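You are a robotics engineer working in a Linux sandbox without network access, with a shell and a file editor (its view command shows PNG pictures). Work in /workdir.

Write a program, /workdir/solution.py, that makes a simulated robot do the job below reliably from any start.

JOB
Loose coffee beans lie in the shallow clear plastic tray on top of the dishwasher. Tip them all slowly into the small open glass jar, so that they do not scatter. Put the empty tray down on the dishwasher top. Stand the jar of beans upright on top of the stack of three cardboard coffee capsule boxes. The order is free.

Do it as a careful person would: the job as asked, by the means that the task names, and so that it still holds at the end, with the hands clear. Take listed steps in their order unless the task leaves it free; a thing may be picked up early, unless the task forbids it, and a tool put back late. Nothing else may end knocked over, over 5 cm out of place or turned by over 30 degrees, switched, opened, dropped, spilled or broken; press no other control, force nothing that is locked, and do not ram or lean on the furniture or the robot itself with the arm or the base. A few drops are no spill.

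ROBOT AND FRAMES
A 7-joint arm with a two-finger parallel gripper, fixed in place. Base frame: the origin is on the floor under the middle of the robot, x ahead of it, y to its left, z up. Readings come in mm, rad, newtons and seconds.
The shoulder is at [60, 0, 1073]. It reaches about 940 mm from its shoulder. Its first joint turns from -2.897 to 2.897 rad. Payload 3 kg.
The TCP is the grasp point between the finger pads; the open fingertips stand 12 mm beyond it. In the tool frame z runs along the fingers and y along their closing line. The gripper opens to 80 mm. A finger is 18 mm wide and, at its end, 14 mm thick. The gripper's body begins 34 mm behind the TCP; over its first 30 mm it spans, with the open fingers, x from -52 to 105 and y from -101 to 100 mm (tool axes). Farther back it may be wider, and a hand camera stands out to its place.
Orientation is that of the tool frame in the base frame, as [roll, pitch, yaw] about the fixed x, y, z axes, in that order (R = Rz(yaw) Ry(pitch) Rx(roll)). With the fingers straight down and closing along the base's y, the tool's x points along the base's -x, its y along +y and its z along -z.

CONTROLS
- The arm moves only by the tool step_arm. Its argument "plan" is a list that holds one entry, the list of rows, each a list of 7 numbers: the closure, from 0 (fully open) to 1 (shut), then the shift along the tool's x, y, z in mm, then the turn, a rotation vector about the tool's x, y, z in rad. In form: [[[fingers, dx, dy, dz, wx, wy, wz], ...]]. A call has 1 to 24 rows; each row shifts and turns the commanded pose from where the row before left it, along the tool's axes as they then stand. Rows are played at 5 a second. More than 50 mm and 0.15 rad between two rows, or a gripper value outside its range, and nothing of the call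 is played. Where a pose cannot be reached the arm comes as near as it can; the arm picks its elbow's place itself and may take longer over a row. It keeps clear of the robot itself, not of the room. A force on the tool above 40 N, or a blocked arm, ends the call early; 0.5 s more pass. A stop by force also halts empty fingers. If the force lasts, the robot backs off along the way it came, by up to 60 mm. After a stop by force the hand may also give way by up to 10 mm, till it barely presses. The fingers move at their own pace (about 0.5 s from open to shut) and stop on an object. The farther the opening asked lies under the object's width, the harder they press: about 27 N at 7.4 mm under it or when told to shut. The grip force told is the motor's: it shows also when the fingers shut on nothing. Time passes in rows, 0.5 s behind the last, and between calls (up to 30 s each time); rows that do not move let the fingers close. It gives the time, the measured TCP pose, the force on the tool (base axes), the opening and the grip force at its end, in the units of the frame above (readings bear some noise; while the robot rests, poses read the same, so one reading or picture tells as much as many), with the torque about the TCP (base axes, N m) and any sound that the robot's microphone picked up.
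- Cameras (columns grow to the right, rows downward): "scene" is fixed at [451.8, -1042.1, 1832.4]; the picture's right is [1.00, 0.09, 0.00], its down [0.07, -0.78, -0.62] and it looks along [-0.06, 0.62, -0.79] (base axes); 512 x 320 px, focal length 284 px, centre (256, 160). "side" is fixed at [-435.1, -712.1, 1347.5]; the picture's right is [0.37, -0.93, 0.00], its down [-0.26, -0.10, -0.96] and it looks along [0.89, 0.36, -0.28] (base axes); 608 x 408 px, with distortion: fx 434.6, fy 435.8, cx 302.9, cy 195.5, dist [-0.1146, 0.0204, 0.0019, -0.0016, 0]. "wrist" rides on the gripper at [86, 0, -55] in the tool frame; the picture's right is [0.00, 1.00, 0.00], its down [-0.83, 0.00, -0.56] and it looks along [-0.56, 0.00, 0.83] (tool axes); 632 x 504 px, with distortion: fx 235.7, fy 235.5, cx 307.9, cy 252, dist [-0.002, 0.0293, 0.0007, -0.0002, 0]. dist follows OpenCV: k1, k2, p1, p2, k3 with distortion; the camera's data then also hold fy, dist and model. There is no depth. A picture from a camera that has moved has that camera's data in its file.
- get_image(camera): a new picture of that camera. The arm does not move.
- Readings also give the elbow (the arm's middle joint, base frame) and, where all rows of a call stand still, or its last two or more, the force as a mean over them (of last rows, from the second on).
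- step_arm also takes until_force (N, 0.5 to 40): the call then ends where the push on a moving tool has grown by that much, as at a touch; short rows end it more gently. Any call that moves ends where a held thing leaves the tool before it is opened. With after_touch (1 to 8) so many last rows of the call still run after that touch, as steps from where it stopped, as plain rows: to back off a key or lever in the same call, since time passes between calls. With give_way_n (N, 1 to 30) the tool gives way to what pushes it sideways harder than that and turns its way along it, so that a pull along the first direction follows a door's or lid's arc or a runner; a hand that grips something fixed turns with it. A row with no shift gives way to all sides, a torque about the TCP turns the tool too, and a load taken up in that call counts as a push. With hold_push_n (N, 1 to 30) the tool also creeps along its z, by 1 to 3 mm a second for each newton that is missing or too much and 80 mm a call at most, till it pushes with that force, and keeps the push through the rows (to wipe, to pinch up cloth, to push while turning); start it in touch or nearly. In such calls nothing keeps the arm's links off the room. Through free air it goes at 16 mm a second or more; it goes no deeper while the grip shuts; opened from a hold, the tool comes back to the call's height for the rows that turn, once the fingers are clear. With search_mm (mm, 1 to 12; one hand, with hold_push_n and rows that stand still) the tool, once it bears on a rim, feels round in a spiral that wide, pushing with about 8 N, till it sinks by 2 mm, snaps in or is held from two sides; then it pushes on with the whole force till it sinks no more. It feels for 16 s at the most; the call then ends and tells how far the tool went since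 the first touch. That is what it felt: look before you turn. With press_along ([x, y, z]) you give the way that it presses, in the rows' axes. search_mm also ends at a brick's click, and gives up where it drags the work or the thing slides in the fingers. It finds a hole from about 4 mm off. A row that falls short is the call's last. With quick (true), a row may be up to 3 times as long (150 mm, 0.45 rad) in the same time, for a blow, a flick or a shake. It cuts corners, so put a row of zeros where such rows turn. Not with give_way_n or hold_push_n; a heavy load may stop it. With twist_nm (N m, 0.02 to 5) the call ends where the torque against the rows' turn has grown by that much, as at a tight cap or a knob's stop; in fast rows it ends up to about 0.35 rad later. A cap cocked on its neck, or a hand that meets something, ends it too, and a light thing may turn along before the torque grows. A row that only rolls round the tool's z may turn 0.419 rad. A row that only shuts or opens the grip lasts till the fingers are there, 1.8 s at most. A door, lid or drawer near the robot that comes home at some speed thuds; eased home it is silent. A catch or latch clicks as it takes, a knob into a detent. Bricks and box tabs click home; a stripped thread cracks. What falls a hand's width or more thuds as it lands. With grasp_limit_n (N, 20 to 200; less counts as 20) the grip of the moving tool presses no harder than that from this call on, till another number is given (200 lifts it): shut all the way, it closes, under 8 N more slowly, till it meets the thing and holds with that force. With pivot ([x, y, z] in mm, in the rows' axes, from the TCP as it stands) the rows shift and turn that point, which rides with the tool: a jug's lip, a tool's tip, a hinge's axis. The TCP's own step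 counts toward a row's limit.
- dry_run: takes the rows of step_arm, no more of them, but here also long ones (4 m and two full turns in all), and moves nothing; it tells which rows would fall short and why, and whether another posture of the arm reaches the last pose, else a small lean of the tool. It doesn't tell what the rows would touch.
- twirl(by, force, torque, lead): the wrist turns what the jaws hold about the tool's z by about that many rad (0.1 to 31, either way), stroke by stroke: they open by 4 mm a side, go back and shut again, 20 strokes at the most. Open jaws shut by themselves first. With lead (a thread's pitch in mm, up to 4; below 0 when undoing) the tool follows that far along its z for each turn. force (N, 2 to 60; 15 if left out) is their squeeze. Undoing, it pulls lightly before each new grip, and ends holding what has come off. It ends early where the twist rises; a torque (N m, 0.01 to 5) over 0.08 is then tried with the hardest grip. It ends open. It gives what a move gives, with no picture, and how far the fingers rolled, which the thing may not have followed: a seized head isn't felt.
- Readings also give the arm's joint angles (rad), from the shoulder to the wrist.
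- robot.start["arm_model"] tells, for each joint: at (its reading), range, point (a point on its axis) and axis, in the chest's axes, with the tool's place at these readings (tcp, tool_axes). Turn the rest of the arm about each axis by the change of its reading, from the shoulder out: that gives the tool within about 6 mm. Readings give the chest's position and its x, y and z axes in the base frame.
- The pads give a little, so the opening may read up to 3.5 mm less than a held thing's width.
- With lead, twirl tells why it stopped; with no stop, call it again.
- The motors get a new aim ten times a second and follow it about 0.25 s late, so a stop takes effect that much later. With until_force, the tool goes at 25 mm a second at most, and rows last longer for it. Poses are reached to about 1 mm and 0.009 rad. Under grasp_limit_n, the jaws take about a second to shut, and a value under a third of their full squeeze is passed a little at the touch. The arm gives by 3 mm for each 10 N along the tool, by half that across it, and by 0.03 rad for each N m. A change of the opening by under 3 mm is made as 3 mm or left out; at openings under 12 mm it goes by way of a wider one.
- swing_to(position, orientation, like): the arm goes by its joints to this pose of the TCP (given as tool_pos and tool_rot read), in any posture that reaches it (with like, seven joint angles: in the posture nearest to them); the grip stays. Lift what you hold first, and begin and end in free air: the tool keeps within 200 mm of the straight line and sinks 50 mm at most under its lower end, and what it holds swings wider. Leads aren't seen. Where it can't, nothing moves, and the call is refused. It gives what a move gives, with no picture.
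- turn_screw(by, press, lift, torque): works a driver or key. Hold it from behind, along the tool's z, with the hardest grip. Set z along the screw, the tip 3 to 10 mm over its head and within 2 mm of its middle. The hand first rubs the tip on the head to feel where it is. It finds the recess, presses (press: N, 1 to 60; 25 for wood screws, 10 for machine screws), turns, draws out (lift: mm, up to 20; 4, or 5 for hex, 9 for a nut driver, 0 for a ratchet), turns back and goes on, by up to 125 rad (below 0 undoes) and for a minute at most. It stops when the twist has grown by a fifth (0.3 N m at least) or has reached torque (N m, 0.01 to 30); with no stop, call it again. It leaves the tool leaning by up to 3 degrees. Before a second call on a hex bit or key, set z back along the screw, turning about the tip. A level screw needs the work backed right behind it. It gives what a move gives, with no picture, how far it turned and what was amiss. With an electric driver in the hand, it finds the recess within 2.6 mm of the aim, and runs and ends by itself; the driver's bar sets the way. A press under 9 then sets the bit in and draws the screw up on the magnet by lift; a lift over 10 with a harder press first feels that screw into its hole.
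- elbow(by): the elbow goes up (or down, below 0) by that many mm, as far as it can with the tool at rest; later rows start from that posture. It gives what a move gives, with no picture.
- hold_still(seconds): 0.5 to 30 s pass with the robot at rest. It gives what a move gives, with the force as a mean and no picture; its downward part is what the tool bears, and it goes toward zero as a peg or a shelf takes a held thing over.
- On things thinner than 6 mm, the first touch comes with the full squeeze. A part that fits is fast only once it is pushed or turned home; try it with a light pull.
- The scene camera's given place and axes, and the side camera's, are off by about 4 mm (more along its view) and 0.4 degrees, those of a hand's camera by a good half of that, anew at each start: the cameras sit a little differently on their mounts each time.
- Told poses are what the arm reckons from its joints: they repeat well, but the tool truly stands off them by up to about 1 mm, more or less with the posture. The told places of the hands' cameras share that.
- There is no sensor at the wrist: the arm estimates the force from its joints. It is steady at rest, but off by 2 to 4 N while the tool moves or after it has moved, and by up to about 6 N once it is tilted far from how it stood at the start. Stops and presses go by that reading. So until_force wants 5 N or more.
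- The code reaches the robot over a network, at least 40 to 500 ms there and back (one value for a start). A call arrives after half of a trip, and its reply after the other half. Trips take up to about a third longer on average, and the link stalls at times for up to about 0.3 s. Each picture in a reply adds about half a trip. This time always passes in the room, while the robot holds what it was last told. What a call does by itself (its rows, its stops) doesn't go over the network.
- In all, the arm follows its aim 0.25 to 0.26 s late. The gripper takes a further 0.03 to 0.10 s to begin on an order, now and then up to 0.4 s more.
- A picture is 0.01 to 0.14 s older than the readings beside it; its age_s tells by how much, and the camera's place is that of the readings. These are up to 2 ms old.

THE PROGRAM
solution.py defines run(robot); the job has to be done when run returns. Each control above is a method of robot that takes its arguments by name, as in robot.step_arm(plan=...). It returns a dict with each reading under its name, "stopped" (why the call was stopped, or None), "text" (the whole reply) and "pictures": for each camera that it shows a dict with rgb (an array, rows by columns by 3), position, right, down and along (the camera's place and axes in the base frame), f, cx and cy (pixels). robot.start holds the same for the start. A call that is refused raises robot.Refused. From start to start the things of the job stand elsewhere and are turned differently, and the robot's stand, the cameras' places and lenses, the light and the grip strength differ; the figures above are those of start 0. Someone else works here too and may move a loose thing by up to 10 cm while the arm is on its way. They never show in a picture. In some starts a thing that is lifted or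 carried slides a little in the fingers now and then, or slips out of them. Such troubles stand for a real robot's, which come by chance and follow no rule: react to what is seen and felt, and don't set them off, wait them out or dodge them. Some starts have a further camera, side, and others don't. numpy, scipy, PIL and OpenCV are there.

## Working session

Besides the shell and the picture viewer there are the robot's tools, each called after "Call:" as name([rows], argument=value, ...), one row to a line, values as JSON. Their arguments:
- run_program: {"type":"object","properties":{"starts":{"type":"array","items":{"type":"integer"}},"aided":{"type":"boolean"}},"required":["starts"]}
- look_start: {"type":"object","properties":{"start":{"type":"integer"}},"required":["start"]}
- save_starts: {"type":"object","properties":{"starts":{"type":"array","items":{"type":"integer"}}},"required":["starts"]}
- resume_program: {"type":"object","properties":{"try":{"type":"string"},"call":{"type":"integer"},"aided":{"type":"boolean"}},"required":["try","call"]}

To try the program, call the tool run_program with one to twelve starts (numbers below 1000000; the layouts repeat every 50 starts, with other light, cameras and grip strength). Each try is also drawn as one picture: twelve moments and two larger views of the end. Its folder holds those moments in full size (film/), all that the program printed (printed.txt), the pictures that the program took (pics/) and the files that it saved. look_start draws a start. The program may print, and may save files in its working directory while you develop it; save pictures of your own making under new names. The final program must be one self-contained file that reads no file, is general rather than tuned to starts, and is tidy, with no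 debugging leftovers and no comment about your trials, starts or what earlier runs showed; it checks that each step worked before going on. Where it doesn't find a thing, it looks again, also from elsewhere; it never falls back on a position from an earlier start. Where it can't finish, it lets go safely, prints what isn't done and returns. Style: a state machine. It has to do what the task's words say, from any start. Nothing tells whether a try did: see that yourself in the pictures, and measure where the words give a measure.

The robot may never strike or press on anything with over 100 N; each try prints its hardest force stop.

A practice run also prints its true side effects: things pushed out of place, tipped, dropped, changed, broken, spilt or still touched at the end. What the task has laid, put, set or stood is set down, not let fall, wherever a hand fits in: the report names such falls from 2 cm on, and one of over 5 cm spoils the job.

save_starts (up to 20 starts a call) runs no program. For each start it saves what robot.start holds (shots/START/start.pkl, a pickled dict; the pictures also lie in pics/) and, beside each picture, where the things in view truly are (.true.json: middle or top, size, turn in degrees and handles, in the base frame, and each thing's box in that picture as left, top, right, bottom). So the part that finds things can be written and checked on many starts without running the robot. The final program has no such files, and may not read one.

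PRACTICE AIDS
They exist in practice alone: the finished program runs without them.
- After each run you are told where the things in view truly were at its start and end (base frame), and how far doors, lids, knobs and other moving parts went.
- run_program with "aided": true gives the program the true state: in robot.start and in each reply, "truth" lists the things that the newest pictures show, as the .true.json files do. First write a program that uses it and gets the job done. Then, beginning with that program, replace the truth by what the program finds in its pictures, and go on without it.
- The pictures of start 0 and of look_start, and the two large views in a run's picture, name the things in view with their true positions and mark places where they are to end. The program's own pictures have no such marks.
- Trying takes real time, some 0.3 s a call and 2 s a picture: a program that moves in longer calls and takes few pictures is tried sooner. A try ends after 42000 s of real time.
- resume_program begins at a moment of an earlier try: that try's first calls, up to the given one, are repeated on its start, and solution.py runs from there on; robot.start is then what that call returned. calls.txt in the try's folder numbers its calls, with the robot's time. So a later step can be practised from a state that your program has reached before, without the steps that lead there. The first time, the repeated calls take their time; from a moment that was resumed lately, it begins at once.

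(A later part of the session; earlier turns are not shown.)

View /workdir/runs/011_start54/film.png

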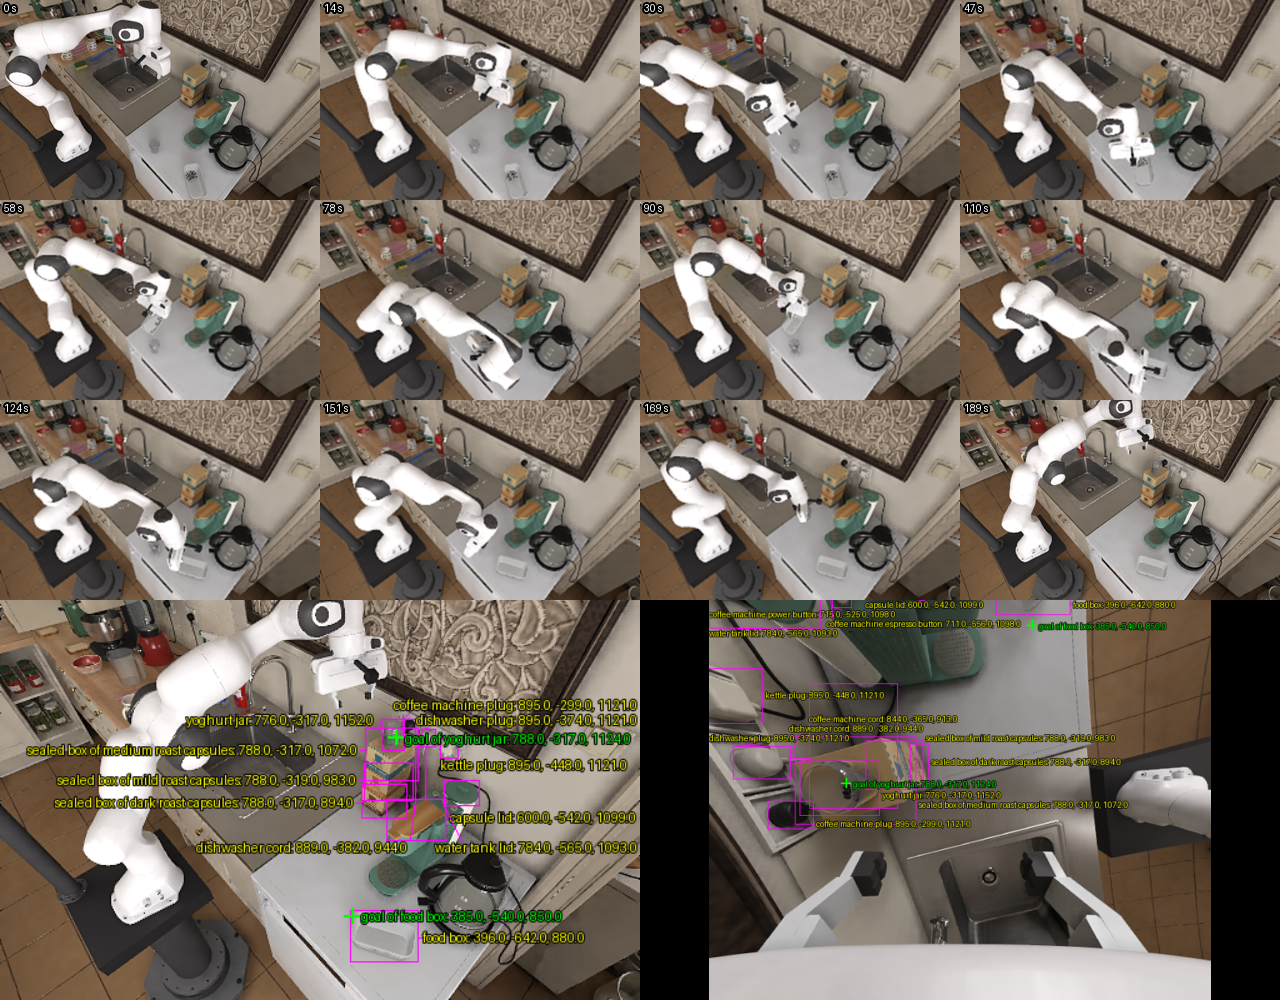

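Call:
run_program(starts=[0,2,13,56,57,58,59,60], aided=true)

```text
start 0: the program ran to its end; ended at 187 s after 98 calls; force stops 0; side effects: none; picture: runs/012_start0/film.png
truly, at the start (base frame, mm): food box middle [335.0, -673.0, 880.0], turned 91.0 degrees; yoghurt jar middle [266.0, -340.0, 885.0], turned -112.0 degrees; dishwasher top top [335.0, -540.0, 850.0], turned -90.0 degrees; sealed box of medium roast capsules middle [738.0, -317.0, 1072.0], turned -90.0 degrees
truly, at the end (base frame, mm): food box middle [320.0, -572.0, 880.0], turned 60.0 degrees; yoghurt jar middle [726.0, -320.0, 1152.0], turned -112.0 degrees; dishwasher top top [335.0, -540.0, 850.0], turned -90.0 degrees; sealed box of medium roast capsules middle [739.0, -317.0, 1072.0], turned -90.0 degrees; capsule lid middle [550.0, -542.0, 1099.0], turned to -0.0 degrees (shut 0.0, open 85.0); coffee machine power button middle [665.0, -526.0, 1098.0], slid to -0.0 (shut 0.0, open 3.0); coffee machine espresso button middle [661.0, -556.0, 1098.0], slid to -0.0 (shut 0.0, open 3.0); coffee machine lungo button middle [657.0, -587.0, 1098.0], slid to -0.0 (shut 0.0, open 3.0); dishwasher plug middle [845.0, -374.0, 1121.0], turned -90.0 degrees; water tank lid middle [734.0, -566.0, 1093.0], turned -90.0 degrees; kettle plug middle [845.0, -448.0, 1121.0], turned -90.0 degrees; coffee machine plug middle [845.0, -299.0, 1121.0], turned -90.0 degrees; sealed box of mild roast capsules middle [739.0, -319.0, 983.0], turned -89.0 degrees; coffee machine middle [619.0, -551.0, 973.0], turned -97.0 degrees; coffee machine water tank middle [734.0, -566.0, 977.0], turned -90.0 degrees; kettle lid middle [572.0, -736.0, 1074.0], turned to -0.0 degrees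 (shut 0.0, open 82.0)
truly, parts that move: capsule lid turns from 0 (shut) to 85 (open) degrees: -0 at the start, -0 to -0 on the way, -0 at the end; coffee machine power button slides from 0 (shut) to 3 (open) mm: -0 at the start, -0 to -0 on the way, -0 at the end; coffee machine espresso button slides from 0 (shut) to 3 (open) mm: -0 at the start, -0 to -0 on the way, -0 at the end; coffee machine lungo button slides from 0 (shut) to 3 (open) mm: -0 at the start, -0 to -0 on the way, -0 at the end; kettle lid turns from 0 (shut) to 82 (open) degrees: -0 at the start, -0 to -0 on the way, -0 at the end; kettle switch turns from 0 (shut) to 14 (open) degrees: 0 at the start, 0 to 0 on the way, 0 at the end; dishwasher start button slides from 0 (shut) to 3 (open) mm: -0 at the start, -0 to -0 on the way, -0 at the end; dishwasher programme dial turns from 0 (shut) to 120 (open) degrees: 0 at the start, 0 to 0 on the way, 0 at the end
 ? 78 stack_jar/pick_up True 0.48 0.3

start 2: the program ran to its end; ended at 215 s after 122 calls; force stops 0; side effects: none; picture: runs/012_start2/film.png
truly, at the start (base frame, mm): food box middle [298.0, -683.0, 880.0], turned -153.0 degrees; yoghurt jar middle [440.0, -346.0, 885.0], turned -120.0 degrees; dishwasher top top [335.0, -540.0, 850.0], turned -90.0 degrees; sealed box of medium roast capsules middle [738.0, -317.0, 1072.0], turned -90.0 degrees; tap spout middle [702.0, 225.0, 1122.0], turned to 0.0 degrees (shut 0.0, open 60.0)
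truly, at the end (base frame, mm): food box middle [321.0, -573.0, 880.0], turned -90.0 degrees; yoghurt jar middle [728.0, -317.0, 1152.0], turned -128.0 degrees; dishwasher top top [335.0, -540.0, 850.0], turned -90.0 degrees; sealed box of medium roast capsules middle [738.0, -317.0, 1072.0], turned -90.0 degrees; capsule lid middle [550.0, -542.0, 1099.0], turned to -0.0 degrees (shut 0.0, open 85.0); coffee machine power button middle [665.0, -526.0, 1098.0], slid to -0.0 (shut 0.0, open 3.0); coffee machine espresso button middle [661.0, -556.0, 1098.0], slid to -0.0 (shut 0.0, open 3.0); dishwasher plug middle [845.0, -374.0, 1121.0], turned -90.0 degrees; water tank lid middle [734.0, -566.0, 1093.0], turned -90.0 degrees; coffee machine plug middle [845.0, -299.0, 1121.0], turned -90.0 degrees; kettle plug middle [845.0, -448.0, 1121.0], turned -90.0 degrees; sealed box of mild roast capsules middle [738.0, -319.0, 983.0], turned -89.0 degrees; coffee machine middle [619.0, -551.0, 973.0], turned -97.0 degrees; coffee machine water tank middle [734.0, -566.0, 977.0], turned -90.0 degrees; kettle lid middle [572.0, -736.0, 1074.0], turned to -0.0 degrees (shut 0.0, open 82.0); sealed box of dark roast capsules middle [738.0, -317.0, 894.0], turned -89.0 degrees
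truly, parts that move: tap spout turns from 0 (shut) to 60 (open) degrees: 0 at the start, 0 to 0 on the way, 0 at the end; capsule lid turns from 0 (shut) to 85 (open) degrees: -0 at the start, -0 to -0 on the way, -0 at the end; coffee machine power button slides from 0 (shut) to 3 (open) mm: -0 at the start, -0 to -0 on the way, -0 at the end; coffee machine espresso button slides from 0 (shut) to 3 (open) mm: -0 at the start, -0 to -0 on the way, -0 at the end; coffee machine lungo button slides from 0 (shut) to 3 (open) mm: -0 at the start, -0 to -0 on the way, -0 at the end; kettle lid turns from 0 (shut) to 82 (open) degrees: -0 at the start, -0 to -0 on the way, -0 at the end; kettle switch turns from 0 (shut) to 14 (open) degrees: 0 at the start, 0 to 0 on the way, 0 at the end; dishwasher start button slides from 0 (shut) to 3 (open) mm: -0 at the start, -0 to -0 on the way, -0 at the end
 ? 23 move_jar/pick_up True 0.17 6.0
move_jar: the jar slid in the fingers
 ? 49 fetch_tray/pick_up True 0.42 2.1
 ? 87 put_tray_down/set_down True 0.47 3.2

start 13: the program ran to its end; ended at 193 s after 119 calls; force stops 0; side effects: none; picture: runs/012_start13/film.png
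truly, at the start (base frame, mm): food box middle [217.0, -491.0, 880.0], turned 111.0 degrees; yoghurt jar middle [211.0, -262.0, 885.0], turned -27.0 degrees; dishwasher top top [285.0, -490.0, 850.0], turned -90.0 degrees; sealed box of medium roast capsules middle [688.0, -267.0, 1072.0], turned -90.0 degrees; capsule lid middle [500.0, -492.0, 1099.0], turned to -0.0 degrees (shut 0.0, open 85.0)
truly, at the end (base frame, mm): food box middle [295.0, -520.0, 880.0], turned 90.0 degrees; yoghurt jar middle [677.0, -267.0, 1152.0], turned -68.0 degrees; dishwasher top top [285.0, -490.0, 850.0], turned -90.0 degrees; sealed box of medium roast capsules middle [688.0, -267.0, 1072.0], turned -90.0 degrees; capsule lid middle [500.0, -492.0, 1099.0], turned to -0.0 degrees (shut 0.0, open 85.0); coffee machine power button middle [615.0, -475.0, 1098.0], slid to -0.0 (shut 0.0, open 3.0); coffee machine espresso button middle [611.0, -506.0, 1098.0], slid to -0.0 (shut 0.0, open 3.0); coffee machine lungo button middle [607.0, -537.0, 1098.0], slid to -0.0 (shut 0.0, open 3.0); dishwasher plug middle [795.0, -324.0, 1121.0], turned -90.0 degrees; water tank lid middle [684.0, -515.0, 1093.0], turned -90.0 degrees; coffee machine plug middle [795.0, -249.0, 1121.0], turned -90.0 degrees; kettle plug middle [795.0, -398.0, 1121.0], turned -90.0 degrees; sealed box of mild roast capsules middle [688.0, -269.0, 983.0], turned -89.0 degrees; coffee machine middle [569.0, -501.0, 973.0], turned -97.0 degrees; coffee machine water tank middle [684.0, -515.0, 977.0], turned -90.0 degrees; kettle lid middle [523.0, -686.0, 1074.0], turned to -0.0 degrees (shut 0.0, open 82.0)
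truly, parts that move: capsule lid turns from 0 (shut) to 85 (open) degrees: -0 at the start, -0 to -0 on the way, -0 at the end; coffee machine espresso button slides from 0 (shut) to 3 (open) mm: -0 at the start, -0 to -0 on the way, -0 at the end; coffee machine power button slides from 0 (shut) to 3 (open) mm: -0 at the start, -0 to -0 on the way, -0 at the end; coffee machine lungo button slides from 0 (shut) to 3 (open) mm: -0 at the start, -0 to -0 on the way, -0 at the end; kettle lid turns from 0 (shut) to 82 (open) degrees: -0 at the start, -0 to -0 on the way, -0 at the end; kettle switch turns from 0 (shut) to 14 (open) degrees: 0 at the start, 0 to 0 on the way, 0 at the end; dishwasher programme dial turns from 0 (shut) to 120 (open) degrees: 0 at the start, 0 to 0 on the way, 0 at the end; dishwasher door turns from 0 (shut) to 88 (open) degrees: 0 at the start, 0 to 0 on the way, 0 at the end
 ? 72 survey/confirm False 0.47 71.3
 ? 99 stack_jar/pick_up True 0.47 0.8

start 56: the program ran to its end; ended at 210 s after 128 calls; force stops 0; side effects: none; picture: runs/012_start56/film.png
truly, at the start (base frame, mm): food box middle [271.0, -671.0, 880.0], turned -125.0 degrees; yoghurt jar middle [195.0, -532.0, 885.0], turned -97.0 degrees; dishwasher top top [285.0, -540.0, 850.0], turned -90.0 degrees; sealed box of medium roast capsules middle [688.0, -317.0, 1072.0], turned -90.0 degrees; capsule lid middle [500.0, -542.0, 1099.0], turned to -0.0 degrees (shut 0.0, open 85.0); coffee machine plug middle [795.0, -299.0, 1121.0], turned -90.0 degrees; coffee machine power button middle [615.0, -525.0, 1098.0], slid to -0.0 (shut 0.0, open 3.0); dishwasher plug middle [795.0, -374.0, 1121.0], turned -90.0 degrees; sealed box of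 mild roast capsules middle [688.0, -319.0, 983.0], turned -89.0 degrees; coffee machine espresso button middle [611.0, -556.0, 1098.0], slid to -0.0 (shut 0.0, open 3.0)
truly, at the end (base frame, mm): food box middle [269.0, -643.0, 880.0], turned -121.0 degrees; yoghurt jar middle [675.0, -319.0, 1152.0], turned -52.0 degrees; dishwasher top top [285.0, -540.0, 850.0], turned -90.0 degrees; sealed box of medium roast capsules middle [688.0, -317.0, 1072.0], turned -90.0 degrees; coffee machine plug middle [795.0, -299.0, 1121.0], turned -90.0 degrees; dishwasher plug middle [795.0, -374.0, 1121.0], turned -90.0 degrees; kettle plug middle [795.0, -448.0, 1121.0], turned -90.0 degrees; coffee machine power button middle [615.0, -525.0, 1098.0], slid to -0.0 (shut 0.0, open 3.0); sealed box of mild roast capsules middle [688.0, -319.0, 983.0], turned -89.0 degrees; capsule lid middle [500.0, -542.0, 1099.0], turned to -0.0 degrees (shut 0.0, open 85.0); coffee machine espresso button middle [611.0, -556.0, 1098.0], slid to -0.0 (shut 0.0, open 3.0); coffee machine lungo button middle [607.0, -587.0, 1098.0], slid to -0.0 (shut 0.0, open 3.0); water tank lid middle [684.0, -565.0, 1093.0], turned -90.0 degrees; sealed box of dark roast capsules middle [688.0, -317.0, 894.0], turned -89.0 degrees; dishwasher cord middle [789.0, -382.0, 944.0]; coffee machine cord middle [744.0, -365.0, 913.0]
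truly, parts that move: capsule lid turns from 0 (shut) to 85 (open) degrees: -0 at the start, -0 to -0 on the way, -0 at the end; coffee machine power button slides from 0 (shut) to 3 (open) mm: -0 at the start, -0 to -0 on the way, -0 at the end; coffee machine espresso button slides from 0 (shut) to 3 (open) mm: -0 at the start, -0 to -0 on the way, -0 at the end; coffee machine lungo button slides from 0 (shut) to 3 (open) mm: -0 at the start, -0 to -0 on the way, -0 at the end; kettle lid turns from 0 (shut) to 82 (open) degrees: -0 at the start, -0 to -0 on the way, -0 at the end; kettle switch turns from 0 (shut) to 14 (open) degrees: 0 at the start, 0 to 0 on the way, 0 at the end; dishwasher programme dial turns from 0 (shut) to 120 (open) degrees: 0 at the start, 0 to 0 on the way, 0 at the end; dishwasher door turns from 0 (shut) to 88 (open) degrees: 0 at the start, 0 to 0 on the way, 0 at the end
move_jar: the jar is no longer where it was
 ? 32 move_jar/pick_up True 0.15 8.6
 ? 51 fetch_tray/pick_up True 0.43 3.3
 ? 108 stack_jar/pick_up True 0.15 5.2
 ? 126 stack_jar/set_down True 0.34 2.7

start 57: the program ran to its end; ended at 203 s after 112 calls; force stops 0; side effects: none; picture: runs/012_start57/film.png
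truly, at the start (base frame, mm): food box middle [218.0, -592.0, 880.0], turned 115.0 degrees; yoghurt jar middle [319.0, -225.0, 885.0], turned -131.0 degrees; dishwasher top top [285.0, -490.0, 850.0], turned -90.0 degrees; sealed box of medium roast capsules middle [688.0, -267.0, 1072.0], turned -90.0 degrees; capsule lid middle [500.0, -492.0, 1099.0], turned to -0.0 degrees (shut 0.0, open 85.0); coffee machine plug middle [795.0, -249.0, 1121.0], turned -90.0 degrees; coffee machine power button middle [615.0, -475.0, 1098.0], slid to -0.0 (shut 0.0, open 3.0); sealed box of mild roast capsules middle [688.0, -269.0, 983.0], turned -89.0 degrees; dishwasher plug middle [795.0, -324.0, 1121.0], turned -90.0 degrees
truly, at the end (base frame, mm): food box middle [272.0, -523.0, 880.0], turned 119.0 degrees; yoghurt jar middle [677.0, -268.0, 1152.0], turned -116.0 degrees; dishwasher top top [285.0, -490.0, 850.0], turned -90.0 degrees; sealed box of medium roast capsules middle [689.0, -267.0, 1072.0], turned -90.0 degrees; coffee machine plug middle [795.0, -249.0, 1121.0], turned -90.0 degrees; dishwasher plug middle [795.0, -324.0, 1121.0], turned -90.0 degrees; kettle plug middle [795.0, -398.0, 1121.0], turned -90.0 degrees; coffee machine power button middle [615.0, -475.0, 1098.0], slid to -0.0 (shut 0.0, open 3.0); sealed box of mild roast capsules middle [688.0, -269.0, 983.0], turned -89.0 degrees; coffee machine espresso button middle [611.0, -506.0, 1098.0], slid to -0.0 (shut 0.0, open 3.0); capsule lid middle [500.0, -492.0, 1099.0], turned to -0.0 degrees (shut 0.0, open 85.0); water tank lid middle [684.0, -515.0, 1093.0], turned -90.0 degrees; coffee machine lungo button middle [607.0, -537.0, 1098.0], slid to -0.0 (shut 0.0, open 3.0); dishwasher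 cord middle [789.0, -332.0, 944.0]; sealed box of dark roast capsules middle [688.0, -267.0, 894.0], turned -89.0 degrees; coffee machine cord middle [744.0, -315.0, 913.0]
truly, parts that move: capsule lid turns from 0 (shut) to 85 (open) degrees: -0 at the start, -0 to -0 on the way, -0 at the end; coffee machine power button slides from 0 (shut) to 3 (open) mm: -0 at the start, -0 to -0 on the way, -0 at the end; coffee machine espresso button slides from 0 (shut) to 3 (open) mm: -0 at the start, -0 to -0 on the way, -0 at the end; coffee machine lungo button slides from 0 (shut) to 3 (open) mm: -0 at the start, -0 to -0 on the way, -0 at the end; kettle lid turns from 0 (shut) to 82 (open) degrees: -0 at the start, -0 to -0 on the way, -0 at the end; kettle switch turns from 0 (shut) to 14 (open) degrees: 0 at the start, 0 to 0 on the way, 0 at the end; dishwasher start button slides from 0 (shut) to 3 (open) mm: -0 at the start, -0 to -0 on the way, -0 at the end; dishwasher programme dial turns from 0 (shut) to 120 (open) degrees: 0 at the start, 0 to 0 on the way, 0 at the end
move_jar: the jar is no longer where it was
 ? 80 put_tray_down/set_down True 0.39 1.1
 ? 94 stack_jar/pick_up True 0.16 7.7
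 ? 110 stack_jar/set_down True 0.35 12.3

start 58: the program ran to its end; ended at 274 s after 143 calls; force stops 0; side effects: none; picture: runs/012_start58/film.png
truly, at the start (base frame, mm): food box middle [237.0, -745.0, 880.0], turned -108.0 degrees; yoghurt jar middle [312.0, -395.0, 885.0], turned -59.0 degrees; dishwasher top top [285.0, -540.0, 850.0], turned -90.0 degrees; sealed box of medium roast capsules middle [688.0, -317.0, 1072.0], turned -90.0 degrees; capsule lid middle [500.0, -542.0, 1099.0], turned to -0.0 degrees (shut 0.0, open 85.0); coffee machine power button middle [615.0, -526.0, 1098.0], slid to -0.0 (shut 0.0, open 3.0); coffee machine espresso button middle [611.0, -556.0, 1098.0], slid to -0.0 (shut 0.0, open 3.0); coffee machine lungo button middle [607.0, -587.0, 1098.0], slid to -0.0 (shut 0.0, open 3.0)
truly, at the end (base frame, mm): food box middle [274.0, -640.0, 880.0], turned -120.0 degrees; yoghurt jar middle [675.0, -316.0, 1152.0], turned -18.0 degrees; dishwasher top top [285.0, -540.0, 850.0], turned -90.0 degrees; sealed box of medium roast capsules middle [688.0, -317.0, 1072.0], turned -90.0 degrees; coffee machine plug middle [795.0, -299.0, 1121.0], turned -90.0 degrees; dishwasher plug middle [795.0, -374.0, 1121.0], turned -90.0 degrees; kettle plug middle [795.0, -448.0, 1121.0], turned -90.0 degrees; coffee machine power button middle [615.0, -526.0, 1098.0], slid to -0.0 (shut 0.0, open 3.0); sealed box of mild roast capsules middle [688.0, -319.0, 983.0], turned -89.0 degrees; capsule lid middle [500.0, -542.0, 1099.0], turned to -0.0 degrees (shut 0.0, open 85.0); coffee machine espresso button middle [611.0, -556.0, 1098.0], slid to -0.0 (shut 0.0, open 3.0); coffee machine lungo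 button middle [607.0, -587.0, 1098.0], slid to -0.0 (shut 0.0, open 3.0); water tank lid middle [684.0, -566.0, 1093.0], turned -90.0 degrees; sealed box of dark roast capsules middle [688.0, -317.0, 894.0], turned -89.0 degrees; dishwasher cord middle [789.0, -382.0, 944.0]; coffee machine cord middle [744.0, -366.0, 913.0]
truly, parts that move: capsule lid turns from 0 (shut) to 85 (open) degrees: -0 at the start, -0 to -0 on the way, -0 at the end; coffee machine power button slides from 0 (shut) to 3 (open) mm: -0 at the start, -0 to -0 on the way, -0 at the end; coffee machine espresso button slides from 0 (shut) to 3 (open) mm: -0 at the start, -0 to -0 on the way, -0 at the end; coffee machine lungo button slides from 0 (shut) to 3 (open) mm: -0 at the start, -0 to -0 on the way, -0 at the end; kettle lid turns from 0 (shut) to 82 (open) degrees: -0 at the start, -0 to -0 on the way, -0 at the end; kettle switch turns from 0 (shut) to 14 (open) degrees: 0 at the start, 0 to 0 on the way, 0 at the end; dishwasher programme dial turns from 0 (shut) to 120 (open) degrees: 0 at the start, 0 to 0 on the way, 0 at the end; dishwasher door turns from 0 (shut) to 88 (open) degrees: 0 at the start, 0 to 0 on the way, 0 at the end
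 ? 23 move_jar/pick_up True 0.22 3.2
move_jar: the jar slid in the fingers
 ? 47 move_jar/pick_up True 0.24 3.9
 ? 66 fetch_tray/pick_up True 0.42 3.5
 ? 123 stack_jar/pick_up True 0.20 4.2
 ? 141 stack_jar/set_down True 0.31 12.4

start 59: the program ran to its end; ended at 285 s after 148 calls; force stops 0; side effects: none; picture: runs/012_start59/film.png
truly, at the start (base frame, mm): food box middle [292.0, -573.0, 880.0], turned -66.0 degrees; yoghurt jar middle [328.0, -424.0, 885.0], turned -114.0 degrees; dishwasher top top [335.0, -540.0, 850.0], turned -90.0 degrees; sealed box of medium roast capsules middle [738.0, -317.0, 1072.0], turned -90.0 degrees
truly, at the end (base frame, mm): food box middle [345.0, -644.0, 880.0], turned -120.0 degrees; yoghurt jar middle [728.0, -319.0, 1152.0], turned -50.0 degrees; dishwasher top top [335.0, -540.0, 850.0], turned -90.0 degrees; sealed box of medium roast capsules middle [738.0, -317.0, 1072.0], turned -90.0 degrees; coffee machine plug middle [845.0, -299.0, 1121.0], turned -90.0 degrees; capsule lid middle [550.0, -542.0, 1099.0], turned to -0.0 degrees (shut 0.0, open 85.0); dishwasher plug middle [845.0, -374.0, 1121.0], turned -90.0 degrees; sealed box of mild roast capsules middle [738.0, -319.0, 983.0], turned -89.0 degrees; kettle plug middle [845.0, -448.0, 1121.0], turned -90.0 degrees; coffee machine lungo button middle [657.0, -587.0, 1098.0], slid to -0.0 (shut 0.0, open 3.0); water tank lid middle [734.0, -566.0, 1093.0], turned -90.0 degrees; sealed box of dark roast capsules middle [738.0, -317.0, 894.0], turned -89.0 degrees; coffee machine middle [619.0, -551.0, 973.0], turned -97.0 degrees
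truly, parts that move: capsule lid turns from 0 (shut) to 85 (open) degrees: -0 at the start, -0 to -0 on the way, -0 at the end; coffee machine espresso button slides from 0 (shut) to 3 (open) mm: -0 at the start, -0 to -0 on the way, -0 at the end; coffee machine power button slides from 0 (shut) to 3 (open) mm: -0 at the start, -0 to -0 on the way, -0 at the end; coffee machine lungo button slides from 0 (shut) to 3 (open) mm: -0 at the start, -0 to -0 on the way, -0 at the end; kettle lid turns from 0 (shut) to 82 (open) degrees: -0 at the start, -0 to -0 on the way, -0 at the end; kettle switch turns from 0 (shut) to 14 (open) degrees: 0 at the start, 0 to 0 on the way, 0 at the end; dishwasher programme dial turns from 0 (shut) to 120 (open) degrees: 0 at the start, 0 to 0 on the way, 0 at the end; dishwasher door turns from 0 (shut) to 88 (open) degrees: 0 at the start, 0 to 0 on the way, 0 at the end
 ? 74 stack_jar/pick_up True 0.38 1.0
stack_jar: the jar slid in the fingers
 ? 84 let_go/set_down True 0.56 5.4
 ? 98 stack_jar/pick_up True 0.34 1.8
stack_jar: the jar slid in the fingers
 ? 108 let_go/set_down True 0.59 5.4
 ? 130 stack_jar/pick_up True 0.27 10.0
 ? 146 stack_jar/set_down True 0.35 6.6

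start 60: the program ran to its end; ended at 223 s after 127 calls; force stops 0; side effects: none; picture: runs/012_start60/film.png
truly, at the start (base frame, mm): food box middle [299.0, -674.0, 880.0], turned -135.0 degrees; yoghurt jar middle [283.0, -520.0, 885.0], turned -119.0 degrees; dishwasher top top [335.0, -490.0, 850.0], turned -90.0 degrees; sealed box of medium roast capsules middle [738.0, -267.0, 1072.0], turned -90.0 degrees; capsule lid middle [550.0, -492.0, 1099.0], turned to -0.0 degrees (shut 0.0, open 85.0)
truly, at the end (base frame, mm): food box middle [321.0, -589.0, 880.0], turned -121.0 degrees; yoghurt jar middle [726.0, -268.0, 1152.0], turned -87.0 degrees; dishwasher top top [335.0, -490.0, 850.0], turned -90.0 degrees; sealed box of medium roast capsules middle [738.0, -267.0, 1072.0], turned -90.0 degrees; coffee machine plug middle [845.0, -249.0, 1121.0], turned -90.0 degrees; dishwasher plug middle [845.0, -324.0, 1121.0], turned -90.0 degrees; coffee machine power button middle [665.0, -476.0, 1098.0], slid to -0.0 (shut 0.0, open 3.0); kettle plug middle [845.0, -398.0, 1121.0], turned -90.0 degrees; sealed box of mild roast capsules middle [738.0, -269.0, 983.0], turned -89.0 degrees; capsule lid middle [550.0, -492.0, 1099.0], turned to -0.0 degrees (shut 0.0, open 85.0); coffee machine espresso button middle [661.0, -506.0, 1098.0], slid to -0.0 (shut 0.0, open 3.0); coffee machine lungo button middle [657.0, -537.0, 1098.0], slid to -0.0 (shut 0.0, open 3.0); water tank lid middle [734.0, -516.0, 1093.0], turned -90.0 degrees; sealed box of dark roast capsules middle [738.0, -267.0, 894.0], turned -89.0 degrees; dishwasher cord middle [839.0, -332.0, 944.0]; coffee machine cord middle [794.0, -316.0, 913.0]
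truly, parts that move: capsule lid turns from 0 (shut) to 85 (open) degrees: -0 at the start, -0 to -0 on the way, -0 at the end; coffee machine lungo button slides from 0 (shut) to 3 (open) mm: -0 at the start, -0 to -0 on the way, -0 at the end; kettle lid turns from 0 (shut) to 82 (open) degrees: -0 at the start, -0 to -0 on the way, -0 at the end; kettle switch turns from 0 (shut) to 14 (open) degrees: 0 at the start, 0 to 0 on the way, 0 at the end; coffee machine power button slides from 0 (shut) to 3 (open) mm: -0 at the start, -0 to -0 on the way, -0 at the end; dishwasher start button slides from 0 (shut) to 3 (open) mm: -0 at the start, -0 to -0 on the way, -0 at the end; dishwasher programme dial turns from 0 (shut) to 120 (open) degrees: 0 at the start, 0 to 0 on the way, 0 at the end; dishwasher power button slides from 0 (shut) to 3 (open) mm: -0 at the start, -0 to -0 on the way, -0 at the end
move_jar: the jar is no longer where it was
 ? 32 move_jar/pick_up True 0.14 10.5
 ? 51 fetch_tray/pick_up True 0.40 1.8
 ? 107 stack_jar/pick_up True 0.16 6.0
 ? 125 stack_jar/set_down True 0.39 1.8
```

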